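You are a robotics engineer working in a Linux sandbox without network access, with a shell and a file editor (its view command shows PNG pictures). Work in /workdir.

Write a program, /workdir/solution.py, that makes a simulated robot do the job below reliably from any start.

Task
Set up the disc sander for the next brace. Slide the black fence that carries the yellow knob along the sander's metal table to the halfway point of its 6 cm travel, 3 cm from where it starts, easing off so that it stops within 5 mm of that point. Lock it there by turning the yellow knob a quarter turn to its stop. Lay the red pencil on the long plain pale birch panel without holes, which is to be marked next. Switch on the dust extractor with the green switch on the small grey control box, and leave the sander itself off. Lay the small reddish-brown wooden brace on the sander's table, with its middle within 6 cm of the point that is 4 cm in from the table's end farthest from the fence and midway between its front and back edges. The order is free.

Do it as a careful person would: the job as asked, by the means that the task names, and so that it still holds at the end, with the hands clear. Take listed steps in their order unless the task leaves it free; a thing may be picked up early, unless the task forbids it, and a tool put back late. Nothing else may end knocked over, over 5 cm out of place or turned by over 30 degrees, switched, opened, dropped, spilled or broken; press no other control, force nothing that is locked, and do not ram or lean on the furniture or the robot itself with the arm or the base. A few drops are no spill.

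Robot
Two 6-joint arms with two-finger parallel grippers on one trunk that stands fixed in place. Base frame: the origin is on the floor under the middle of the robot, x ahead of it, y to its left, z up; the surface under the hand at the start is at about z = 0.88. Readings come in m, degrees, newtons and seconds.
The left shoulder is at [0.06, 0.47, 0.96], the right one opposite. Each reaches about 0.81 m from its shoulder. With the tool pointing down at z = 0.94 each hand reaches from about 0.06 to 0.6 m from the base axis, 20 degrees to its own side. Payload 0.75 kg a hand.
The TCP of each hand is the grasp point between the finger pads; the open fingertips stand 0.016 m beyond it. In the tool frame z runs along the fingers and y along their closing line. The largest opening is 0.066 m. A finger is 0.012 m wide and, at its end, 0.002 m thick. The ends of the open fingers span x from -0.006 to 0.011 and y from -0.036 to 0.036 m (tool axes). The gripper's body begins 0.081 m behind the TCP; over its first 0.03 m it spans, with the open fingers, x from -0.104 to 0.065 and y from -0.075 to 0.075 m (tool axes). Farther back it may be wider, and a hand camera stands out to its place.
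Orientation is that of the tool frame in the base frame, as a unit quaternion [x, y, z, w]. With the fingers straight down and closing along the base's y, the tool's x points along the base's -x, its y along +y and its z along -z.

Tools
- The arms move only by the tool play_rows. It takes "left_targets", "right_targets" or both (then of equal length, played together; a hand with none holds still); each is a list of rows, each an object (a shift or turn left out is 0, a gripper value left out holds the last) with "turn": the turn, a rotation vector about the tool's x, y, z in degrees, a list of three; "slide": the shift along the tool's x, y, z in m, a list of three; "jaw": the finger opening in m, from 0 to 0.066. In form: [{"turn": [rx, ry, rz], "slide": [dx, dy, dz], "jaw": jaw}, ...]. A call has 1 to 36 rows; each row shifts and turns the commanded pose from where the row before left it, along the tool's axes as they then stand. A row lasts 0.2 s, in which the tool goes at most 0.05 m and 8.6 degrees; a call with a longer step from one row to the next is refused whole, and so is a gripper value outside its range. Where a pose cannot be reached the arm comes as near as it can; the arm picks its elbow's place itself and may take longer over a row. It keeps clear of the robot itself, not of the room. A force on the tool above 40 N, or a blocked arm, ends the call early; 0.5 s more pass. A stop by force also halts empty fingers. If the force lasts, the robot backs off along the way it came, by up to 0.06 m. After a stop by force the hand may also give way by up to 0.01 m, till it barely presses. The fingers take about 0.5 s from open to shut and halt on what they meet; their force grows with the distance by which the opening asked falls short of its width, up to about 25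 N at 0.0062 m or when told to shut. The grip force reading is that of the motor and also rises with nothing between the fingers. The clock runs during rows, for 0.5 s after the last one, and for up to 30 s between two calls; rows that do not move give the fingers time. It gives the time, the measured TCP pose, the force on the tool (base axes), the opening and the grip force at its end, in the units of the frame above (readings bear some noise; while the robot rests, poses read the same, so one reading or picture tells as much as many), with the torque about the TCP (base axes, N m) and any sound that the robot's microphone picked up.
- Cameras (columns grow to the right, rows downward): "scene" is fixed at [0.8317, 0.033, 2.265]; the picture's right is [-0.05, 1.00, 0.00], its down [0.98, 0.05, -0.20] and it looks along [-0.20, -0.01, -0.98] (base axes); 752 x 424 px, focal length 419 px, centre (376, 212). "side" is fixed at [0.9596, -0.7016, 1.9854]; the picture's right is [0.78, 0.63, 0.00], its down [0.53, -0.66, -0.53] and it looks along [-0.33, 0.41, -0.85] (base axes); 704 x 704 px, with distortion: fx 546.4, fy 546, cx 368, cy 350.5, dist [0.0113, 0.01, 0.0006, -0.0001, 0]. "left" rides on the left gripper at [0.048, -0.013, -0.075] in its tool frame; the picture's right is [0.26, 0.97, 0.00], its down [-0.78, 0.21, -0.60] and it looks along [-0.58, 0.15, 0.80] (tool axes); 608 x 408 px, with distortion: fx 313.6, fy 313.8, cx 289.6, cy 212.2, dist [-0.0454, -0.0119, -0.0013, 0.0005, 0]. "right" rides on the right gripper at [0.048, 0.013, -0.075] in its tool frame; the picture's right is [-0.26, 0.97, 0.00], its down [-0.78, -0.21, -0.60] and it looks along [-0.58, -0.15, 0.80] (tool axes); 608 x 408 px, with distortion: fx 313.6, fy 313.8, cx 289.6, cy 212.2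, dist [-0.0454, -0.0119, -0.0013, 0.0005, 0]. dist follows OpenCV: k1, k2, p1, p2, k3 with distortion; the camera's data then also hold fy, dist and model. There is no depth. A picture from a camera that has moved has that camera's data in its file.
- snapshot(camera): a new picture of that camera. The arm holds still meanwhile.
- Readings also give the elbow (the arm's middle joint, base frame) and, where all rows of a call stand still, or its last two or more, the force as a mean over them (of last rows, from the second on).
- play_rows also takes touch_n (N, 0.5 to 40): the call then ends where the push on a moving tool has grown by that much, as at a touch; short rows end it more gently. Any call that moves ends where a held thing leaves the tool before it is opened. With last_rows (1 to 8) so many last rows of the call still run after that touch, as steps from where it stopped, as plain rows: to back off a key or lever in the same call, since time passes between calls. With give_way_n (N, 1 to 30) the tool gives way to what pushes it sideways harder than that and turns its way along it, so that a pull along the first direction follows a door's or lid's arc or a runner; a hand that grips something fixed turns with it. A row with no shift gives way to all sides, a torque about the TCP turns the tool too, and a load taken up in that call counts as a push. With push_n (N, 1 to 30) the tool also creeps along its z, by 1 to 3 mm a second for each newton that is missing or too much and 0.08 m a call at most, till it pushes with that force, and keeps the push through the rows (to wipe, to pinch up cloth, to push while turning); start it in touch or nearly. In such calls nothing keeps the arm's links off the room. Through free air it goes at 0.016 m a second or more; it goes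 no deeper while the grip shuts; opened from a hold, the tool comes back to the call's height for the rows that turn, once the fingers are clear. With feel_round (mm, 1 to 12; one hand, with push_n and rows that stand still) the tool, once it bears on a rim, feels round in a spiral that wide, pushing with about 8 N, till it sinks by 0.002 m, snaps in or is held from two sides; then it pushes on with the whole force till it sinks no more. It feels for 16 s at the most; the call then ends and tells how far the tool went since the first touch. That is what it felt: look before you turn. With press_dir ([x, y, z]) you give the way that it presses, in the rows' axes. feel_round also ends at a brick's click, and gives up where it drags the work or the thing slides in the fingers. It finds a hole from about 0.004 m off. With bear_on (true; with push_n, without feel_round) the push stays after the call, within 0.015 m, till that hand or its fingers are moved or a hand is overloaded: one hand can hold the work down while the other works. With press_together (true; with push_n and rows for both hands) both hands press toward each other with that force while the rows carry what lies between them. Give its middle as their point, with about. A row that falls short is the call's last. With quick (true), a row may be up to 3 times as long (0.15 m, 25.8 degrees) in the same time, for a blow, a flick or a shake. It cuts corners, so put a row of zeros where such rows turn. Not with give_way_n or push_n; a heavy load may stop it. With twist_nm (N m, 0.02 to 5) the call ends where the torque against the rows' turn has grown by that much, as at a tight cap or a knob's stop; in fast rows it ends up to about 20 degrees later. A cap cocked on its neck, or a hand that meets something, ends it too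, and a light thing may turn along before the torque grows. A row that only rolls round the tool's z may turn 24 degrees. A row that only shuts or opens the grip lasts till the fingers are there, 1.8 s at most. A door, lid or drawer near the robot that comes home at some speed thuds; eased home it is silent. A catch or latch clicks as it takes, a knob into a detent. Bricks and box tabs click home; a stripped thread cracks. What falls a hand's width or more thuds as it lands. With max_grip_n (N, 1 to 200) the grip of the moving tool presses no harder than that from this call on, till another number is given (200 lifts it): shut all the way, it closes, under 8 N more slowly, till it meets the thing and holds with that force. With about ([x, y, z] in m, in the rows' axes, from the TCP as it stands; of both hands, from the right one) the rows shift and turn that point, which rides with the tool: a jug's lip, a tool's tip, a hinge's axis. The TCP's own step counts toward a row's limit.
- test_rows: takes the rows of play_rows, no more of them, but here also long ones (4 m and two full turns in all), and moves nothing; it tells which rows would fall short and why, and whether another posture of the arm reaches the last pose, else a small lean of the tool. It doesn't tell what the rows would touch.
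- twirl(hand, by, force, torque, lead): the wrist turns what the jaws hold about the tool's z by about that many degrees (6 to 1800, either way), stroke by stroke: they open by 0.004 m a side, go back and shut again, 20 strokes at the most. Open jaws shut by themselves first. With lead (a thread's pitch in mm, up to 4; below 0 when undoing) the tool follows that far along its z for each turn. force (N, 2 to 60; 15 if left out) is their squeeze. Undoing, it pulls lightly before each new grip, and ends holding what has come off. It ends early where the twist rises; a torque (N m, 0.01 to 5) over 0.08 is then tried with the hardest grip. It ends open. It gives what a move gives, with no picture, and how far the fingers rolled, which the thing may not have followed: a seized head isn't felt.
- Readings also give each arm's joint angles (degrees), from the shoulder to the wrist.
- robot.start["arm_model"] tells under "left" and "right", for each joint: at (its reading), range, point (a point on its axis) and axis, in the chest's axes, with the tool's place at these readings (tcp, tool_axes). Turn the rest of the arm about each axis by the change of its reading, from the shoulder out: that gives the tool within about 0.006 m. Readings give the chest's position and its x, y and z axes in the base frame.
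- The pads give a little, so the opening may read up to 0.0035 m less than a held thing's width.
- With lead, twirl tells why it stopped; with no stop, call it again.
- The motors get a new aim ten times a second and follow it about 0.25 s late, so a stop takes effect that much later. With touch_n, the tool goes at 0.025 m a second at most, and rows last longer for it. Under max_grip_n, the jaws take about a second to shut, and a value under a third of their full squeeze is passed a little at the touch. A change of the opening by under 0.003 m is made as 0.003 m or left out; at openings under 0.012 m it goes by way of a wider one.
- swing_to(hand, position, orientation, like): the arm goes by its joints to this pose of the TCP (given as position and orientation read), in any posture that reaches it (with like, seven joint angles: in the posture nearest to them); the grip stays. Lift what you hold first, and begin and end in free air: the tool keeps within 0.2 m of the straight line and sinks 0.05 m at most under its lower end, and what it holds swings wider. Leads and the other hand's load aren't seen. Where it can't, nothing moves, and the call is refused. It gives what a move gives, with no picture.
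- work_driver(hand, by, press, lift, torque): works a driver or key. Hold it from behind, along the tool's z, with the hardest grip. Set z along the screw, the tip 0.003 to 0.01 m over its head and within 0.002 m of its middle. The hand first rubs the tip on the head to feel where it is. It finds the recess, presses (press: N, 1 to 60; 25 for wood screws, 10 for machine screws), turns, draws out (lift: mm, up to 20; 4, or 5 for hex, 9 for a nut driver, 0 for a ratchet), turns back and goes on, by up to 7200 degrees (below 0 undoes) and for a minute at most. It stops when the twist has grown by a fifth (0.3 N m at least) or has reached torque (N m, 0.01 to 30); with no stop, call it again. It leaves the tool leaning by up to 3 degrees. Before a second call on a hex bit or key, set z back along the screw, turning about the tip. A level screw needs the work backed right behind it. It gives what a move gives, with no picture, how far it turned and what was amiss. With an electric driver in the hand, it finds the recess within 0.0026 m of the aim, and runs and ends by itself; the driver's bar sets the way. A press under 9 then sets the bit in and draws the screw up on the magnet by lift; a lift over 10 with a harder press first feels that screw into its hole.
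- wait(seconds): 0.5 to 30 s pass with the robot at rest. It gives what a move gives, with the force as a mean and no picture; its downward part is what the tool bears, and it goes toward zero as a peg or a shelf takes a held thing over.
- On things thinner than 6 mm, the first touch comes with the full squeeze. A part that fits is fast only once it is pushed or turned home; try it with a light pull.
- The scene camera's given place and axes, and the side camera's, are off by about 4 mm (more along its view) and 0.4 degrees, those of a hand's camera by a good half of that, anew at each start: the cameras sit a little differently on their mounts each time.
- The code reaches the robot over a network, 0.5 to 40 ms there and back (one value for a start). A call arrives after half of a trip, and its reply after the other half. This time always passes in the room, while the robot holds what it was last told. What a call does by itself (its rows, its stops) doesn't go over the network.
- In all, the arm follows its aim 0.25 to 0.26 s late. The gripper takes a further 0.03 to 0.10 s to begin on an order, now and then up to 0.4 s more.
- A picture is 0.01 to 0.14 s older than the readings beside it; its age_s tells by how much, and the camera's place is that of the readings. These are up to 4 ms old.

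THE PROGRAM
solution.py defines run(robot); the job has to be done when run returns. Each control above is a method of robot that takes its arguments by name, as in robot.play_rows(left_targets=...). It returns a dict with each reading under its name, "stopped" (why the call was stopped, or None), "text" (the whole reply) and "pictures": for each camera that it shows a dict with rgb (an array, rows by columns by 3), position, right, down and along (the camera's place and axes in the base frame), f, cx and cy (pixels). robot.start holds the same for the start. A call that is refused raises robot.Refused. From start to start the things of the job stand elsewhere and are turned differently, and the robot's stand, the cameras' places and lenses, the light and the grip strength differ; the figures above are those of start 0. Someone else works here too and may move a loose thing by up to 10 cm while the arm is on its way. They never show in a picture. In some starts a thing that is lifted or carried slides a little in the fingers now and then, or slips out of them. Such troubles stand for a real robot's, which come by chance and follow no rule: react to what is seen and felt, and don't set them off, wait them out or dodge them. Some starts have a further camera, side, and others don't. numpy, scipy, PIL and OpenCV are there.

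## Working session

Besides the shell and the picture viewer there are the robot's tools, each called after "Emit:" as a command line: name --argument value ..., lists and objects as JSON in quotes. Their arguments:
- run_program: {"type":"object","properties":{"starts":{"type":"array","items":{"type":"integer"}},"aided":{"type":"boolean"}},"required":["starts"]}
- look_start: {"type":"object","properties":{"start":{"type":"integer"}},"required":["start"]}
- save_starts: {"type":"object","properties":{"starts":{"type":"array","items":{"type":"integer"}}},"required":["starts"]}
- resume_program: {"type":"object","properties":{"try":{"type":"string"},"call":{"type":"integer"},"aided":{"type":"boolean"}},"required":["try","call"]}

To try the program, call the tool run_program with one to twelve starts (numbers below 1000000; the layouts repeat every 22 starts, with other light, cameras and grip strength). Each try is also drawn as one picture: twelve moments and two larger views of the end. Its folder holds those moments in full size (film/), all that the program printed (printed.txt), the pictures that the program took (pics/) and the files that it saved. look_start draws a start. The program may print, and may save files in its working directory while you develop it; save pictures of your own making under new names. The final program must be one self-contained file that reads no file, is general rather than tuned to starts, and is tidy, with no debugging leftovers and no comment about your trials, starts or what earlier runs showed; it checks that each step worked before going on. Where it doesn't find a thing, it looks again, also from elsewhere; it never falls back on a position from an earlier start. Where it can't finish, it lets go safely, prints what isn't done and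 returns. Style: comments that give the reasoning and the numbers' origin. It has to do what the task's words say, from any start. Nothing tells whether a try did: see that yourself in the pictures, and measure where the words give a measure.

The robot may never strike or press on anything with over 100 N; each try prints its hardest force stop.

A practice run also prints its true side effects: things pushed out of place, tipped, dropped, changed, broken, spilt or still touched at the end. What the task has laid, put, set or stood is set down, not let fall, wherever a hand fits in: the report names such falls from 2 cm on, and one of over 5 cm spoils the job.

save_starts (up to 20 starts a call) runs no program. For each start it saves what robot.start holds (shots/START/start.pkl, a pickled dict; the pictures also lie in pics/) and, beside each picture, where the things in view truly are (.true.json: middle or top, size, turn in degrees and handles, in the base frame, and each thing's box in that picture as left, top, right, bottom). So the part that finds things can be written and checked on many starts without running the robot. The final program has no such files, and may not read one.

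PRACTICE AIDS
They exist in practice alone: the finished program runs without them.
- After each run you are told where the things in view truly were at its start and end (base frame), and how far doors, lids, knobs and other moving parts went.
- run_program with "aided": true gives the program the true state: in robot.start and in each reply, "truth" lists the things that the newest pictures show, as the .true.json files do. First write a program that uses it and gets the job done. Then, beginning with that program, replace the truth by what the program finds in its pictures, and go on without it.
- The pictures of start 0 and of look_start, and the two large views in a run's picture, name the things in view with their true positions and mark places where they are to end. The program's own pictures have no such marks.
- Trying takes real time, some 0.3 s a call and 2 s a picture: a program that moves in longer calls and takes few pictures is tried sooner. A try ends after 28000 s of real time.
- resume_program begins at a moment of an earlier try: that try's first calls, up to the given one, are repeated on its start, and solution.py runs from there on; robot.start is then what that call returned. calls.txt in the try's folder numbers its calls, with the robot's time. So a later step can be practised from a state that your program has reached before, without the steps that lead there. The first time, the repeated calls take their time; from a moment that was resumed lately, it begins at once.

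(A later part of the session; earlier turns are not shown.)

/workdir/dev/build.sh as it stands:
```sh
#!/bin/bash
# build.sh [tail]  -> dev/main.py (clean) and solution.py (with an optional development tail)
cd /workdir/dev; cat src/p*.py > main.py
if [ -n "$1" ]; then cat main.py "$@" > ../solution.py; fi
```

Emit:
run_program --starts '[300,301,302,303,304,305,306,307,308,309,310,311]' --aided true

```text
start 300: the program ran to its end; ended at 203 s after 114 calls; force stops 0; side effects: none; picture: runs/034_start300/film.png
truly, at the start (base frame, m): sander fence middle [0.496, 0.048, 1.072], slid to 0.0 (shut 0.0, open 0.06); fence lock middle [0.483, 0.049, 1.098], turned to 0.0 degrees (shut 0.0, open 90.0); pencil middle [0.33, -0.272, 0.884], turned -25.0 degrees; birch back panel middle [0.816, -0.345, 0.884], turned -1.0 degrees; extractor switch middle [0.607, 0.27, 0.957], turned to -22.0 degrees (shut -22.0, open 22.0); hardwood brace middle [0.461, -0.266, 0.895], turned 106.0 degrees; sander table top [0.493, -0.065, 1.062], turned -90.0 degrees; tape measure middle [0.3, -0.5, 0.913], turned -90.0 degrees
truly, at the end (base frame, m): sander fence middle [0.496, 0.017, 1.072], slid to 0.0316 (shut 0.0, open 0.06); fence lock middle [0.483, 0.018, 1.098], turned to 90.0 degrees (shut 0.0, open 90.0); pencil middle [0.575, -0.34, 0.893], turned -77.0 degrees; birch back panel middle [0.816, -0.345, 0.884], turned -1.0 degrees; extractor switch middle [0.593, 0.27, 0.957], turned to 21.6 degrees (shut -22.0, open 22.0); hardwood brace middle [0.485, -0.082, 1.077], turned 60.0 degrees; sander table top [0.493, -0.065, 1.062], turned -90.0 degrees; tape measure middle [0.3, -0.5, 0.913], turned -90.0 degrees
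truly, parts that move: sander fence slides from 0 (shut) to 60 (open) mm: 0 at the start, 0 to 31.6 on the way, 31.6 at the end; fence lock turns from 0 (shut) to 90 (open) degrees: 0 at the start, 0 to 90 on the way, 90 at the end; extractor switch turns from -22 (shut) to 22 (open) degrees: -22 at the start, -22 to 21.6 on the way, 21.6 at the end; sander switch turns from -22 (shut) to 22 (open) degrees: -22 at the start, -22 to -22 on the way, -22 at the end; sanding disc turns from 0 (shut) to 360 (open) degrees: -0 at the start, -0 to -0 on the way, -0 at the end

start 301: the program ran to its end; ended at 232 s after 131 calls; force stops 0; side effects: none; picture: runs/034_start301/film.png
truly, at the start (base frame, m): sander fence middle [0.496, -0.002, 1.072], slid to 0.0 (shut 0.0, open 0.06); fence lock middle [0.483, -0.001, 1.098], turned to 0.0 degrees (shut 0.0, open 90.0); pencil middle [0.304, -0.326, 0.884], turned 3.0 degrees; birch back panel middle [0.816, -0.395, 0.884], turned -1.0 degrees; extractor switch middle [0.607, 0.22, 0.957], turned to -22.0 degrees (shut -22.0, open 22.0); hardwood brace middle [0.44, -0.341, 0.895], turned -91.0 degrees; sander table top [0.493, -0.115, 1.062], turned -90.0 degrees; tape measure middle [0.3, -0.55, 0.913], turned -90.0 degrees
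truly, at the end (base frame, m): sander fence middle [0.496, -0.032, 1.072], slid to 0.0302 (shut 0.0, open 0.06); fence lock middle [0.483, -0.031, 1.098], turned to 90.0 degrees (shut 0.0, open 90.0); pencil middle [0.572, -0.387, 0.893], turned -77.0 degrees; birch back panel middle [0.814, -0.395, 0.884], turned -1.0 degrees; extractor switch middle [0.593, 0.22, 0.957], turned to 21.8 degrees (shut -22.0, open 22.0); hardwood brace middle [0.486, -0.133, 1.077], turned -120.0 degrees; sander table top [0.493, -0.115, 1.062], turned -90.0 degrees; tape measure middle [0.3, -0.55, 0.913], turned -90.0 degrees
truly, parts that move: sander fence slides from 0 (shut) to 60 (open) mm: 0 at the start, 0 to 32.6 on the way, 30.2 at the end; fence lock turns from 0 (shut) to 90 (open) degrees: 0 at the start, 0 to 90 on the way, 90 at the end; extractor switch turns from -22 (shut) to 22 (open) degrees: -22 at the start, -22 to 21.8 on the way, 21.8 at the end; sanding disc turns from 0 (shut) to 360 (open) degrees: -0 at the start, -0 to -0 on the way, -0 at the end; sander switch turns from -22 (shut) to 22 (open) degrees: -22 at the start, -22 to -22 on the way, -22 at the end

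start 302: the program ran to its end; ended at 216 s after 125 calls; force stops 0; side effects: none; picture: runs/034_start302/film.png
truly, at the start (base frame, m): sander fence middle [0.496, -0.002, 1.072], slid to 0.0 (shut 0.0, open 0.06); fence lock middle [0.483, -0.001, 1.098], turned to 0.0 degrees (shut 0.0, open 90.0); pencil middle [0.347, -0.367, 0.884], turned -77.0 degrees; birch back panel middle [0.816, -0.395, 0.884], turned -1.0 degrees; extractor switch middle [0.607, 0.22, 0.957], turned to -22.0 degrees (shut -22.0, open 22.0); hardwood brace middle [0.447, -0.341, 0.895], turned -55.0 degrees; sander table top [0.493, -0.115, 1.062], turned -90.0 degrees; tape measure middle [0.3, -0.55, 0.913], turned -90.0 degrees
truly, at the end (base frame, m): sander fence middle [0.496, -0.03, 1.072], slid to 0.0281 (shut 0.0, open 0.06); fence lock middle [0.483, -0.029, 1.098], turned to 90.0 degrees (shut 0.0, open 90.0); pencil middle [0.58, -0.389, 0.893], turned -108.0 degrees; birch back panel middle [0.816, -0.395, 0.884], turned -2.0 degrees; extractor switch middle [0.593, 0.22, 0.957], turned to 22.0 degrees (shut -22.0, open 22.0); hardwood brace middle [0.488, -0.131, 1.077], turned -119.0 degrees; sander table top [0.493, -0.115, 1.062], turned -90.0 degrees; tape measure middle [0.3, -0.55, 0.913], turned -90.0 degrees
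truly, parts that move: sander fence slides from 0 (shut) to 60 (open) mm: 0 at the start, 0 to 31.1 on the way, 28.1 at the end; fence lock turns from 0 (shut) to 90 (open) degrees: 0 at the start, 0 to 90 on the way, 90 at the end; extractor switch turns from -22 (shut) to 22 (open) degrees: -22 at the start, -22 to 22 on the way, 22 at the end; sander switch turns from -22 (shut) to 22 (open) degrees: -22 at the start, -22 to -22 on the way, -22 at the end; sanding disc turns from 0 (shut) to 360 (open) degrees: -0 at the start, -0 to -0 on the way, -0 at the end

start 303: the program ran to its end; ended at 247 s after 141 calls; force stops 0; side effects: none; picture: runs/034_start303/film.png
truly, at the start (base frame, m): sander fence middle [0.496, -0.002, 1.072], slid to 0.0 (shut 0.0, open 0.06); fence lock middle [0.483, -0.001, 1.098], turned to 0.0 degrees (shut 0.0, open 90.0); pencil middle [0.301, -0.332, 0.884], turned -76.0 degrees; birch back panel middle [0.816, -0.395, 0.884], turned -1.0 degrees; extractor switch middle [0.607, 0.22, 0.957], turned to -22.0 degrees (shut -22.0, open 22.0); hardwood brace middle [0.471, -0.329, 0.895], turned 88.0 degrees; sander table top [0.493, -0.115, 1.062], turned -90.0 degrees; tape measure middle [0.3, -0.55, 0.913], turned -90.0 degrees
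truly, at the end (base frame, m): sander fence middle [0.496, -0.032, 1.072], slid to 0.0302 (shut 0.0, open 0.06); fence lock middle [0.483, -0.031, 1.098], turned to 90.0 degrees (shut 0.0, open 90.0); pencil middle [0.578, -0.388, 0.893], turned -105.0 degrees; birch back panel middle [0.816, -0.395, 0.884], turned -2.0 degrees; extractor switch middle [0.593, 0.22, 0.957], turned to 22.0 degrees (shut -22.0, open 22.0); hardwood brace middle [0.491, -0.131, 1.077], turned 61.0 degrees; sander table top [0.493, -0.115, 1.062], turned -90.0 degrees; tape measure middle [0.3, -0.55, 0.913], turned -90.0 degrees
truly, parts that move: sander fence slides from 0 (shut) to 60 (open) mm: 0 at the start, 0 to 31 on the way, 30.2 at the end; fence lock turns from 0 (shut) to 90 (open) degrees: 0 at the start, 0 to 90 on the way, 90 at the end; extractor switch turns from -22 (shut) to 22 (open) degrees: -22 at the start, -22 to 22 on the way, 22 at the end; sanding disc turns from 0 (shut) to 360 (open) degrees: -0 at the start, -0 to -0 on the way, -0 at the end; sander switch turns from -22 (shut) to 22 (open) degrees: -22 at the start, -22 to -22 on the way, -22 at the end
Carrying the brace: the right arm was stopped: stopped in row 1 (right hand): the held thing left the tool; the commanded pose is now the measured one
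Trying to lay the brace on the sander's table: the brace slipped out of the fingers

start 304: the program ran to its end; ended at 212 s after 124 calls; force stops 0; side effects: none; picture: runs/034_start304/film.png
truly, at the start (base frame, m): sander fence middle [0.496, 0.048, 1.072], slid to 0.0 (shut 0.0, open 0.06); fence lock middle [0.483, 0.049, 1.098], turned to 0.0 degrees (shut 0.0, open 90.0); pencil middle [0.347, -0.354, 0.884], turned -117.0 degrees; birch back panel middle [0.816, -0.345, 0.884], turned -1.0 degrees; extractor switch middle [0.607, 0.27, 0.957], turned to -22.0 degrees (shut -22.0, open 22.0); hardwood brace middle [0.466, -0.339, 0.895], turned 102.0 degrees; sander table top [0.493, -0.065, 1.062], turned -90.0 degrees; tape measure middle [0.3, -0.5, 0.913], turned -90.0 degrees
truly, at the end (base frame, m): sander fence middle [0.496, 0.017, 1.072], slid to 0.031 (shut 0.0, open 0.06); fence lock middle [0.483, 0.018, 1.098], turned to 90.0 degrees (shut 0.0, open 90.0); pencil middle [0.579, -0.337, 0.893], turned -107.0 degrees; birch back panel middle [0.814, -0.344, 0.884], turned -2.0 degrees; extractor switch middle [0.593, 0.27, 0.957], turned to 22.0 degrees (shut -22.0, open 22.0); hardwood brace middle [0.488, -0.075, 1.077], turned 60.0 degrees; sander table top [0.493, -0.065, 1.062], turned -90.0 degrees; tape measure middle [0.3, -0.5, 0.913], turned -90.0 degrees
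truly, parts that move: sander fence slides from 0 (shut) to 60 (open) mm: 0 at the start, 0 to 31 on the way, 31 at the end; fence lock turns from 0 (shut) to 90 (open) degrees: 0 at the start, 0 to 90 on the way, 90 at the end; extractor switch turns from -22 (shut) to 22 (open) degrees: -22 at the start, -22 to 22 on the way, 22 at the end; sander switch turns from -22 (shut) to 22 (open) degrees: -22 at the start, -22 to -22 on the way, -22 at the end; sanding disc turns from 0 (shut) to 360 (open) degrees: -0 at the start, -0 to -0 on the way, -0 at the end

start 305: the program ran to its end; ended at 219 s after 120 calls; force stops 0; side effects: none; picture: runs/034_start305/film.png
truly, at the start (base frame, m): sander fence middle [0.496, -0.002, 1.072], slid to 0.0 (shut 0.0, open 0.06); fence lock middle [0.483, -0.001, 1.098], turned to 0.0 degrees (shut 0.0, open 90.0); pencil middle [0.355, -0.395, 0.884], turned 117.0 degrees; birch back panel middle [0.816, -0.395, 0.884], turned -1.0 degrees; extractor switch middle [0.607, 0.22, 0.957], turned to -22.0 degrees (shut -22.0, open 22.0); hardwood brace middle [0.458, -0.347, 0.895], turned 104.0 degrees; sander table top [0.493, -0.115, 1.062], turned -90.0 degrees; tape measure middle [0.3, -0.55, 0.913], turned -90.0 degrees
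truly, at the end (base frame, m): sander fence middle [0.496, -0.032, 1.072], slid to 0.0298 (shut 0.0, open 0.06); fence lock middle [0.483, -0.03, 1.098], turned to 90.0 degrees (shut 0.0, open 90.0); pencil middle [0.584, -0.397, 0.893], turned 103.0 degrees; birch back panel middle [0.816, -0.395, 0.884], turned -1.0 degrees; extractor switch middle [0.593, 0.22, 0.957], turned to 22.0 degrees (shut -22.0, open 22.0); hardwood brace middle [0.487, -0.143, 1.077], turned -120.0 degrees; sander table top [0.493, -0.115, 1.062], turned -90.0 degrees; tape measure middle [0.3, -0.55, 0.913], turned -90.0 degrees
truly, parts that move: sander fence slides from 0 (shut) to 60 (open) mm: 0 at the start, 0 to 32.2 on the way, 29.8 at the end; fence lock turns from 0 (shut) to 90 (open) degrees: 0 at the start, 0 to 90 on the way, 90 at the end; extractor switch turns from -22 (shut) to 22 (open) degrees: -22 at the start, -22 to 22 on the way, 22 at the end; sanding disc turns from 0 (shut) to 360 (open) degrees: -0 at the start, -0 to -0 on the way, -0 at the end; sander switch turns from -22 (shut) to 22 (open) degrees: -22 at the start, -22 to -22 on the way, -22 at the end

start 306: the program ran to its end; ended at 197 s after 115 calls; force stops 0; side effects: none; picture: runs/034_start306/film.png
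truly, at the start (base frame, m): sander fence middle [0.496, 0.098, 1.072], slid to 0.0 (shut 0.0, open 0.06); fence lock middle [0.483, 0.099, 1.098], turned to 0.0 degrees (shut 0.0, open 90.0); pencil middle [0.378, -0.321, 0.884], turned -82.0 degrees; birch back panel middle [0.816, -0.295, 0.884], turned -1.0 degrees; extractor switch middle [0.607, 0.32, 0.957], turned to -22.0 degrees (shut -22.0, open 22.0); hardwood brace middle [0.441, -0.282, 0.895], turned -91.0 degrees; sander table top [0.493, -0.015, 1.062], turned -90.0 degrees; tape measure middle [0.3, -0.45, 0.913], turned -90.0 degrees
truly, at the end (base frame, m): sander fence middle [0.496, 0.067, 1.072], slid to 0.0312 (shut 0.0, open 0.06); fence lock middle [0.483, 0.068, 1.098], turned to 90.0 degrees (shut 0.0, open 90.0); pencil middle [0.576, -0.284, 0.893], turned -76.0 degrees; birch back panel middle [0.816, -0.295, 0.884], turned -1.0 degrees; extractor switch middle [0.593, 0.32, 0.957], turned to 22.0 degrees (shut -22.0, open 22.0); hardwood brace middle [0.487, -0.03, 1.077], turned -119.0 degrees; sander table top [0.493, -0.015, 1.062], turned -90.0 degrees; tape measure middle [0.3, -0.45, 0.913], turned -90.0 degrees
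truly, parts that move: sander fence slides from 0 (shut) to 60 (open) mm: 0 at the start, 0 to 31.2 on the way, 31.2 at the end; fence lock turns from 0 (shut) to 90 (open) degrees: 0 at the start, 0 to 90 on the way, 90 at the end; extractor switch turns from -22 (shut) to 22 (open) degrees: -22 at the start, -22 to 22 on the way, 22 at the end; sander switch turns from -22 (shut) to 22 (open) degrees: -22 at the start, -22 to -22 on the way, -22 at the end; sanding disc turns from 0 (shut) to 360 (open) degrees: -0 at the start, -0 to -0 on the way, -0 at the end

start 307: the program ran to its end; ended at 240 s after 133 calls; force stops 0; side effects: none; picture: runs/034_start307/film.png
truly, at the start (base frame, m): sander fence middle [0.496, 0.098, 1.072], slid to 0.0 (shut 0.0, open 0.06); fence lock middle [0.483, 0.099, 1.098], turned to 0.0 degrees (shut 0.0, open 90.0); pencil middle [0.332, -0.214, 0.884], turned 167.0 degrees; birch back panel middle [0.816, -0.295, 0.884], turned -1.0 degrees; extractor switch middle [0.607, 0.32, 0.957], turned to -22.0 degrees (shut -22.0, open 22.0); hardwood brace middle [0.467, -0.209, 0.895], turned -101.0 degrees; sander table top [0.493, -0.015, 1.062], turned -90.0 degrees; tape measure middle [0.3, -0.45, 0.913], turned -90.0 degrees
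truly, at the end (base frame, m): sander fence middle [0.496, 0.066, 1.072], slid to 0.0319 (shut 0.0, open 0.06); fence lock middle [0.483, 0.067, 1.098], turned to 90.0 degrees (shut 0.0, open 90.0); pencil middle [0.577, -0.282, 0.893], turned -105.0 degrees; birch back panel middle [0.816, -0.295, 0.884], turned -1.0 degrees; extractor switch middle [0.593, 0.32, 0.957], turned to 22.0 degrees (shut -22.0, open 22.0); hardwood brace middle [0.487, -0.03, 1.077], turned -119.0 degrees; sander table top [0.493, -0.015, 1.062], turned -90.0 degrees; tape measure middle [0.3, -0.45, 0.913], turned -90.0 degrees
truly, parts that move: sander fence slides from 0 (shut) to 60 (open) mm: 0 at the start, 0 to 32 on the way, 31.9 at the end; fence lock turns from 0 (shut) to 90 (open) degrees: 0 at the start, 0 to 90 on the way, 90 at the end; extractor switch turns from -22 (shut) to 22 (open) degrees: -22 at the start, -22 to 22 on the way, 22 at the end; sanding disc turns from 0 (shut) to 360 (open) degrees: -0 at the start, -0 to -0 on the way, -0 at the end; sander switch turns from -22 (shut) to 22 (open) degrees: -22 at the start, -22 to -22 on the way, -22 at the end; blast gate slides from 0 (shut) to 70 (open) mm: 0 at the start, 0 to 0 on the way, 0 at the end
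Carrying the brace: the right arm was stopped: stopped in row 7 (right hand): the held thing left the tool; the commanded pose is now the measured one
Trying to lay the brace on the sander's table: the brace slipped out of the fingers

start 308: the program ran to its end; ended at 206 s after 119 calls; force stops 0; side effects: none; picture: runs/034_start308/film.png
truly, at the start (base frame, m): sander fence middle [0.496, 0.048, 1.072], slid to 0.0 (shut 0.0, open 0.06); fence lock middle [0.483, 0.049, 1.098], turned to 0.0 degrees (shut 0.0, open 90.0); pencil middle [0.369, -0.256, 0.884], turned -103.0 degrees; birch back panel middle [0.816, -0.345, 0.884], turned -1.0 degrees; extractor switch middle [0.607, 0.27, 0.957], turned to -22.0 degrees (shut -22.0, open 22.0); hardwood brace middle [0.45, -0.27, 0.895], turned -90.0 degrees; sander table top [0.493, -0.065, 1.062], turned -90.0 degrees; tape measure middle [0.3, -0.5, 0.913], turned -90.0 degrees
truly, at the end (base frame, m): sander fence middle [0.496, 0.018, 1.072], slid to 0.03 (shut 0.0, open 0.06); fence lock middle [0.483, 0.019, 1.098], turned to 90.0 degrees (shut 0.0, open 90.0); pencil middle [0.58, -0.333, 0.893], turned -106.0 degrees; birch back panel middle [0.816, -0.345, 0.884], turned -2.0 degrees; extractor switch middle [0.593, 0.27, 0.957], turned to 21.9 degrees (shut -22.0, open 22.0); hardwood brace middle [0.488, -0.073, 1.077], turned -120.0 degrees; sander table top [0.493, -0.065, 1.062], turned -90.0 degrees; tape measure middle [0.3, -0.5, 0.913], turned -90.0 degrees
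truly, parts that move: sander fence slides from 0 (shut) to 60 (open) mm: 0 at the start, 0 to 30 on the way, 30 at the end; fence lock turns from 0 (shut) to 90 (open) degrees: 0 at the start, 0 to 90 on the way, 90 at the end; extractor switch turns from -22 (shut) to 22 (open) degrees: -22 at the start, -22 to 21.9 on the way, 21.9 at the end; sanding disc turns from 0 (shut) to 360 (open) degrees: -0 at the start, -0 to -0 on the way, -0 at the end; sander switch turns from -22 (shut) to 22 (open) degrees: -22 at the start, -22 to -22 on the way, -22 at the end; blast gate slides from 0 (shut) to 70 (open) mm: 0 at the start, 0 to 0 on the way, 0 at the end

start 309: the program ran to its end; ended at 211 s after 120 calls; force stops 0; side effects: none; picture: runs/034_start309/film.png
truly, at the start (base frame, m): sander fence middle [0.496, 0.048, 1.072], slid to 0.0 (shut 0.0, open 0.06); fence lock middle [0.483, 0.049, 1.098], turned to 0.0 degrees (shut 0.0, open 90.0); pencil middle [0.365, -0.255, 0.884], turned -24.0 degrees; birch back panel middle [0.816, -0.345, 0.884], turned -1.0 degrees; extractor switch middle [0.607, 0.27, 0.957], turned to -22.0 degrees (shut -22.0, open 22.0); hardwood brace middle [0.432, -0.367, 0.895], turned -88.0 degrees; sander table top [0.493, -0.065, 1.062], turned -90.0 degrees; tape measure middle [0.3, -0.5, 0.913], turned -90.0 degrees
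truly, at the end (base frame, m): sander fence middle [0.496, 0.021, 1.072], slid to 0.0278 (shut 0.0, open 0.06); fence lock middle [0.483, 0.022, 1.098], turned to 90.0 degrees (shut 0.0, open 90.0); pencil middle [0.578, -0.336, 0.893], turned -77.0 degrees; birch back panel middle [0.816, -0.345, 0.884], turned -1.0 degrees; extractor switch middle [0.593, 0.27, 0.957], turned to 22.0 degrees (shut -22.0, open 22.0); hardwood brace middle [0.486, -0.082, 1.077], turned 61.0 degrees; sander table top [0.493, -0.065, 1.062], turned -90.0 degrees; tape measure middle [0.3, -0.5, 0.913], turned -90.0 degrees
truly, parts that move: sander fence slides from 0 (shut) to 60 (open) mm: 0 at the start, 0 to 31.9 on the way, 27.8 at the end; fence lock turns from 0 (shut) to 90 (open) degrees: 0 at the start, 0 to 90 on the way, 90 at the end; extractor switch turns from -22 (shut) to 22 (open) degrees: -22 at the start, -22 to 22 on the way, 22 at the end; sander switch turns from -22 (shut) to 22 (open) degrees: -22 at the start, -22 to -22 on the way, -22 at the end; sanding disc turns from 0 (shut) to 360 (open) degrees: -0 at the start, -0 to -0 on the way, -0 at the end

start 310: the program ran to its end; ended at 211 s after 127 calls; force stops 0; side effects: none; picture: runs/034_start310/film.png
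truly, at the start (base frame, m): sander fence middle [0.496, -0.002, 1.072], slid to 0.0 (shut 0.0, open 0.06); fence lock middle [0.483, -0.001, 1.098], turned to 0.0 degrees (shut 0.0, open 90.0); pencil middle [0.37, -0.371, 0.884], turned -102.0 degrees; birch back panel middle [0.816, -0.395, 0.884], turned -1.0 degrees; extractor switch middle [0.607, 0.22, 0.957], turned to -22.0 degrees (shut -22.0, open 22.0); hardwood brace middle [0.432, -0.346, 0.895], turned 100.0 degrees; sander table top [0.493, -0.115, 1.062], turned -90.0 degrees; tape measure middle [0.3, -0.55, 0.913], turned -90.0 degrees
truly, at the end (base frame, m): sander fence middle [0.496, -0.031, 1.072], slid to 0.0288 (shut 0.0, open 0.06); fence lock middle [0.483, -0.029, 1.098], turned to 90.0 degrees (shut 0.0, open 90.0); pencil middle [0.58, -0.384, 0.893], turned -108.0 degrees; birch back panel middle [0.815, -0.394, 0.884], turned -2.0 degrees; extractor switch middle [0.593, 0.22, 0.957], turned to 22.0 degrees (shut -22.0, open 22.0); hardwood brace middle [0.487, -0.131, 1.077], turned 60.0 degrees; sander table top [0.493, -0.115, 1.062], turned -90.0 degrees; tape measure middle [0.3, -0.55, 0.913], turned -90.0 degrees
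truly, parts that move: sander fence slides from 0 (shut) to 60 (open) mm: 0 at the start, 0 to 31.4 on the way, 28.8 at the end; fence lock turns from 0 (shut) to 90 (open) degrees: 0 at the start, 0 to 90 on the way, 90 at the end; extractor switch turns from -22 (shut) to 22 (open) degrees: -22 at the start, -22 to 22 on the way, 22 at the end; sander switch turns from -22 (shut) to 22 (open) degrees: -22 at the start, -22 to -22 on the way, -22 at the end; sanding disc turns from 0 (shut) to 360 (open) degrees: -0 at the start, -0 to -0 on the way, -0 at the end

start 311: the program ran to its end; ended at 267 s after 151 calls; force stops 0; side effects: none; picture: runs/034_start311/film.png
truly, at the start (base frame, m): sander fence middle [0.496, -0.002, 1.072], slid to 0.0 (shut 0.0, open 0.06); fence lock middle [0.483, -0.001, 1.098], turned to 0.0 degrees (shut 0.0, open 90.0); pencil middle [0.331, -0.169, 0.884], turned 18.0 degrees; birch back panel middle [0.816, -0.395, 0.884], turned -1.0 degrees; extractor switch middle [0.607, 0.22, 0.957], turned to -22.0 degrees (shut -22.0, open 22.0); hardwood brace middle [0.44, -0.426, 0.895], turned -6.0 degrees; sander table top [0.493, -0.115, 1.062], turned -90.0 degrees; tape measure middle [0.3, -0.55, 0.913], turned -90.0 degrees
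truly, at the end (base frame, m): sander fence middle [0.496, -0.032, 1.072], slid to 0.0306 (shut 0.0, open 0.06); fence lock middle [0.483, -0.031, 1.098], turned to 90.0 degrees (shut 0.0, open 90.0); pencil middle [0.58, -0.391, 0.893], turned -75.0 degrees; birch back panel middle [0.816, -0.395, 0.884], turned -1.0 degrees; extractor switch middle [0.593, 0.22, 0.957], turned to 22.0 degrees (shut -22.0, open 22.0); hardwood brace middle [0.486, -0.141, 1.077], turned 60.0 degrees; sander table top [0.493, -0.115, 1.062], turned -90.0 degrees; tape measure middle [0.3, -0.55, 0.913], turned -90.0 degrees
truly, parts that move: sander fence slides from 0 (shut) to 60 (open) mm: 0 at the start, 0 to 32.2 on the way, 30.6 at the end; fence lock turns from 0 (shut) to 90 (open) degrees: 0 at the start, 0 to 90 on the way, 90 at the end; extractor switch turns from -22 (shut) to 22 (open) degrees: -22 at the start, -22 to 22 on the way, 22 at the end; sander switch turns from -22 (shut) to 22 (open) degrees: -22 at the start, -22 to -22 on the way, -22 at the end; sanding disc turns from 0 (shut) to 360 (open) degrees: -0 at the start, -0 to -0 on the way, -0 at the end
Carrying the brace: the right arm was stopped: stopped in row 7 (right hand): the held thing left the tool; the commanded pose is now the measured one
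Trying to lay the brace on the sander's table: the brace slipped out of the fingers
```

```bash
cd /workdir/runs; for s in 303 307 311; do echo == $s; n=$(grep -n "Carrying" 034_start$s/log.txt | head -1 | cut -d: -f1); sed -n "$((n-6)),$((n+1))p" 034_start$s/log.txt | cut -c1-230; grep -v '^   ' 034_start$s/log.txt | grep -A3 "slipped" | tail -2 | cut -c1-200; done
```

```text
== 303
   180.3 r settle<move n2 at [ 469.  -325.   920.8] lag [ 0.1  0.5  1.1 -0.3 -0.9 -0.2] F [-10.  -2.  -3.] gap 0.0518 
   181.7 r move<lower n4 at [ 466.9 -326.1  908.5] lag [ 0.1  0.3 -0.3 -0.5  0.6  0.6] F [ 3. -0.  6.] gap 0.0518 
   183.0 r nudge<lower n4 at [ 467.3 -326.3  906.4] lag [ 0.   0.4 -0.4 -0.5  0.6  0.6] F [4. 1. 6.] gap 0.0518 
   184.0 r grip<pick n1 at [ 467.7 -326.3  906. ] lag [-0.1  0.4 -0.1  0.2  0.4 -0.2] F [ 6. -1. 10.] gap 0.0292 
   185.7 r move<carry n6 at [ 456.6 -329.3  930.9] lag [ 0.2  2.2  0.8  0.1 -0.3 -0.2] F [-2.  1. -9.] gap 0.0158  held [23. -2. 28.]
   187.1 r swing<travel n13 at [ 456.8 -329.4  931.7] lag [  0.1   6.6  37.5   3.2 -34.9 -26.1] F [-2.  0. -1.] gap 0.0 stopped in row 1 (right hand): the held thing left the tool; the commanded pose is now the measured one
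Carrying the brace: the right arm was stopped: stopped in row 1 (right hand): the held thing left the tool; the commanded pose is now the measured one
   187.8 r grip<carry n1 at [ 456.8 -329.4  931.7] lag [0. 0. 0. 0. 0. 0.] F [-2.  1.  0.] gap 0.0 
#19 r bra ok q [0.85 0.85 0.85 0.85 0.85] sup [0.85] u 0.7 [ 452.6 -324.7  894.8] [87.9  0. ] d [-2.  -3.8  2.9]  true [0.457, -0.332, 0.895] 87.0
#20 r bra ok q [0.82 0.82 0.82 0.83 0.83] sup [0.83] u 1.0 [ 453.1 -325.   894.9] [87.7  0. ] d [-0.6 -1.4 -1.4]  true [0.457, -0.332, 0.895] 87.0
== 307
   173.7 r settle<move n2 at [ 471.  -212.5  921.8] lag [ 0.2  0.3  0.7 -0.5 -0.1  0.1] F [-16.  -5.  -1.] gap 0.0517 
   175.3 r move<lower n5 at [ 471.9 -213.5  908.7] lag [ 0.1  0.4 -0.4 -0.2  0.3  0. ] F [3. 2. 8.] gap 0.0517 
   176.6 r nudge<lower n4 at [ 471.  -214.2  905.7] lag [ 0.1  0.3 -0.2 -0.2  0.2 -0.1] F [-0.  0.  6.] gap 0.0517 
   177.5 r grip<pick n1 at [ 471.3 -214.3  905.6] lag [-0.   0.4 -0.2 -0.1  0.3 -0.1] F [-2. -0.  6.] gap 0.029 
   179.3 r move<carry n6 at [ 462.4 -221.   928.3] lag [ 0.   2.8  0.4 -0.2 -0.1  0. ] F [ -1.  -0. -11.] gap 0.029  held [ 3.  5. 12.]
   181.8 r swing<travel n8 at [ 464.7 -222.2 1026.8] lag [-0.3  3.4  1.5  0.9 -1.4 -1.8] F [2. 2. 1.] gap 0.0 stopped in row 7 (right hand): the held thing left the tool; the commanded pose is now the measured one
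Carrying the brace: the right arm was stopped: stopped in row 7 (right hand): the held thing left the tool; the commanded pose is now the measured one
   182.6 r grip<carry n1 at [ 464.7 -222.2 1026.8] lag [-0.  0. -0.  0.  0. -0.] F [2. 1. 1.] gap 0.0 
#19 r bra ok q [0.84 0.84 0.84 0.84 0.84] sup [0.84] u 0.9 [ 463.3 -213.8  894.9] [88.1  0. ] d [-3.5 13.1  3.3]  true [0.458, -0.212, 0.895] -93.0
#20 r bra ok q [0.83 0.83 0.79 0.56 0.54] sup [0.84] u 1.5 [ 463.3 -213.8  894.9] [87.7 -0. ] d [-1.  -1.9 -0.1]  true [0.458, -0.212, 0.895] -93.0
== 311
   200.0 r move<lower n5 at [ 432.9 -423.7  911.2] lag [-0.2 -0.1 -0.2  0.1  0.4 -0. ] F [2. 1. 7.] gap 0.052 
   201.3 r nudge<lower n4 at [ 433.2 -423.3  908.6] lag [-0.2 -0.  -0.2  0.3  0.2 -0.3] F [ 2. -0.  8.] gap 0.052 
   202.6 r nudge<lower n4 at [ 433.  -423.1  906.2] lag [-0.2  0.  -0.1  0.4  0.1 -0.5] F [3. 1. 8.] gap 0.052 
   203.6 r grip<pick n1 at [ 432.9 -423.2  905.9] lag [-0.2  0.1 -0.1  0.4  0.2 -0.5] F [-0.  0.  6.] gap 0.029 
   205.3 r move<carry n6 at [ 420.9 -424.6  930.8] lag [-0.2  2.1  0.6  0.3  0.2 -0.4] F [  0.   0. -12.] gap 0.029  held [-2. -3. 12.]
   207.9 r swing<travel n17 at [ 447.1 -387.   983.3] lag [ -5.4  -6.2  36.3 -18.9 -31.1  44.2] F [-1.  0. -1.] gap 0.0 stopped in row 7 (right hand): the held thing left the tool; the commanded pose is now the measured one
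Carrying the brace: the right arm was stopped: stopped in row 7 (right hand): the held thing left the tool; the commanded pose is now the measured one
   208.6 r grip<carry n1 at [ 447.1 -387.   983.3] lag [-0.1 -0.   0.   0.2 -0.  -0.1] F [-2. -1.  0.] gap 0.0 
#22 r bra ok q [0.86 0.86 0.86 0.86 0.86] sup [0.86] u 0.5 [ 428.8 -410.5  895.1] [-4.4  0. ] d [ 2.2 -1.7 -1.5]  true [0.434, -0.414, 0.895] -5.0
#23 r bra ok q [ 0.87 -0.46 -0.    0.34  0.34] sup [0.88] u 0.9 [ 428.9 -410.5  895.2] [-4.3 -0. ] d [-0.7  0.5 -0.7]  true [0.434, -0.414, 0.895] -5.0
```

```bash
cd /workdir/dev; ./build.sh; grep -n -i -E "trial|earlier|practice|debug|todo|truth|open\(|pickle|imwrite|tuned|layout" main.py; echo ---; grep -n "#" main.py | grep -v -- "-----" | sed 's/^\([0-9]*\):.*# /\1 /' | cut -c1-130 | head -150
```

```text
---
21 the bench top's height, from the robot's description
22 what is higher than this lies on the sander's table, not on the bench
23 the fingertips stand this far beyond the TCP
25 a smaller opening holds nothing; the thinnest thing, the pencil, reads 4 mm or more
141 Weights on the logarithms of red, green and blue. In differences between neighbouring
142 spots, brightness and colour cast drop out.
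155 remap wants a small 2-D grid
165 the offset keeps grain in black from counting
181 past the picture's corners the model folds back
211 over grain
237 Only the places where the thing's key point has most of its colour are worth trying.
243 On the coarse grid a thin thing can lose to a chance match, so several places are refined.
248 a turn of 800 * step moves its ends by about a step
263 NaN sorts last
277 A thing's state is x, y, z and yaw of its frame, then the positions of its moving parts.
278 It is found by the colours at a few probes, and measured by its edges.
289 step of the search, about a pixel of the scene camera
291 boxes that the hand must keep clear of
292 points by which a find of the search is handed to the edge fit
339 the other end stays down
355 It is so thin that the fingertips go down to the bench, and lean little. Where it lies
356 close beside something, the hand comes down off-centre, so that one finger fits between.
365 A line that is redder than both its sides, and that ends where the paint does.
366 Redness is taken as lack of green, which also holds where the gloss shines white.
385 The sander's table is reached only with a leaning hand, so the brace is taken with that lean.
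395 Evenly reddish-brown, unlike what lies on each of its four sides.
397 all that tells it from something black
407 On the bench it is the redder wood, though in the sander's shadow not the darker.
408 On the sander, or leaning on it, it is seen against black, grey and brown.
417 it runs away from the robot
429 Plain and less yellow than the bench beyond its end and both sides, yet no darker.
446 it faces the robot
447 OFF leans away from the front
470 The lever is darker than the top, and greener than it is red or blue, unlike knob and sander.
471 The sander may hide a corner of the top, hence the median.
475 light grey is over 100 of 255
479 The top's rounded rim is about as bright as the bench, but much less yellow.
482 it widens toward its head
498 its table faces the robot
505 motor
506 its own switch
507 boards and foot
508 all that is under the table
511 The fence's travel is counted from where it is found, so it starts at nought for sure.
626 pixels; more than an edge's own noise, as errors along one edge go together
631 No two pictures fit one model of the arm exactly, so each gets a little play of its own.
708 all that shows
737 The share of each part's edges that the picture shows. A few points alone don't count,
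738 and neither do the many of an edge that is seen end on.
767 the third of the seven readings belongs to no joint
808 in the tool's frame
855 Its errors: six joint offsets, a shift of the whole arm, and the camera's shift and turn
856 on its mount. Their sizes follow the description: some millimetres, 2 to 6 degrees in all.
864 whether the command kept here is surely the robot's own
865 which way each joint last turned
910 degrees kept from the joints' limits, for later nudges
912 With a nearly straight wrist the forearm would spin round for the least move.
948 After a stop the robot goes on from where the arm is; after falling short, from about there.
967 The errors change with the posture, so the farther the arm goes the less they are known.
983 a degree of turn counts like 2 mm
1024 friction leaves half of that
1062 Points on the gripper's body (its extent is the description's) and on the wrist behind it.
1075 a single picture gives no heights; taken as a hand high
1080 the last is a fit that can't be solved
1085 The part of the bench that lies before the robot and within its reach.
1090 things that fell or were knocked: they may lie askew, or on the sander's table
1091 where the hands last looked for a thing in vain
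1114 till seen otherwise, it lies flat
1169 shadows stay under 0.7
1171 the bench's own front edge
1192 Other guesses: it lies elsewhere, or it or its parts stand otherwise.
1205 True matches reach 0.7 to 0.9, chance ones about 0.5, and more where a wide area was searched.
1279 Where the scene camera points once more to a place that the hands found empty, it is deceived.
1284 the thing itself is no clutter
1313 Farther in toward the shoulder, where the reach demands it.
1326 A margin of 20 to 30 mm covers the arm's errors and its sway. An end may itself be
1327 closer to something than that; from there the way must gain 1 mm in every 10.
1328 An end that seems to be inside something must be left much sooner.
1338 Short and low ways first: what slips from the fingers should not fall far, nor off the bench's front.
1386 half of the fence's 6 cm
1387 of the 5 mm allowed, the rest is kept for the error of measuring
1392 things that the hand laid where they are, and that didn't fall there
1407 The roll grows with the turn; of its two solutions, take the one that goes on from the first.
1409 The tips go 7 mm past the wing's middle, which keeps them off the fence below.
1418 The camera is to be on the near side, where it sees the table, halfway through the turn.
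1444 Once the wing is turned across the fence, a wide opening would set the lower finger on it.
1445 Narrower, the fingers may touch the wing and are led by it: no more nudging then.
1449 The wing is 8 mm thick; leaning pads stand up to 19 mm apart on it and its stem.
1456 the load bends the arm, for now
1472 more slack than that, and the lock has taken
1497 The pads give, so the wing trails the hand by 10 to 20 degrees: the hand turns past each stop.
1503 Most of the nudge that turning gives the fence comes early, while it can still be put right.
1506 the wing's thickness
1509 A knob that still turns holds the wrist back by up to 1.4 degrees; 1.6 are about 0.4 N m.
1513 Against the stop the wing prises the pads apart. If they close instead, they are riding off it.
1523 Seen from afar and from two sides, the sander gives away this arm's errors.
1530 The turn is seen only to about 4 degrees, so the stop must also have been felt, or tried twice.
1549 Pulling takes reach to spare: near full stretch, friction alone reads like a hard push.
1559 From straight ahead the lever's lean hardly shows, so it is also seen from the side.
1565 it rests only at its two stops
1574 It snaps home past the middle of its 20 mm stroke; a stiff one holds the soft arm back.
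1593 the pads' middle
1606 Along the table is the tidiest. Turned, it is moved toward the front, to stay 15 mm from the disc.
1615 Only the panel's near end is bare and in reach. Across it, a little askew, the pencil has most margin.
1627 Tried 25 mm up, so that the bench itself doesn't count as near.
1635 6 cm are allowed
1636 Both ends of the pencil's paint are to be 5 mm inside the panel's edges.
1645 Raised a little, so that the top which the thing lies on doesn't count as too near.
1647 A fingertip that came down on the panel's edge would close above what lies beside the panel.
1680 with room all round, the costs add up to 4 at most
1709 closing has centred it
1715 heights are known to about 5 mm
1717 Sinking freely, friction reads as up to 9 N upward; at long reach as more, but mostly sideways.
1720 ease off, so that the fingers can slide
1727 The pads may read up to 3.5 mm less than the thing is thick.
1742 room for it to slide down in the fingers
1745 as a last resort, straight down from where it is
1753 The pencil is held at the very tips, so it can't slide outward and still be there.
1760 A stop just over the place is the thing touching down early.
1784 The base is measured first, while the fingers are empty and out of the picture's way.
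1801 a bare spot scores about 0.1, the thing 0.5 to 1
1813 The brace comes last: on the sander's table it would be in the way at the knob, and could be swept off.
1819 Each step begins by looking at how things stand, so it can simply be begun again. Later rounds
1820 take up what still failed, as the way may be clearer now, and what has been moved since.
```

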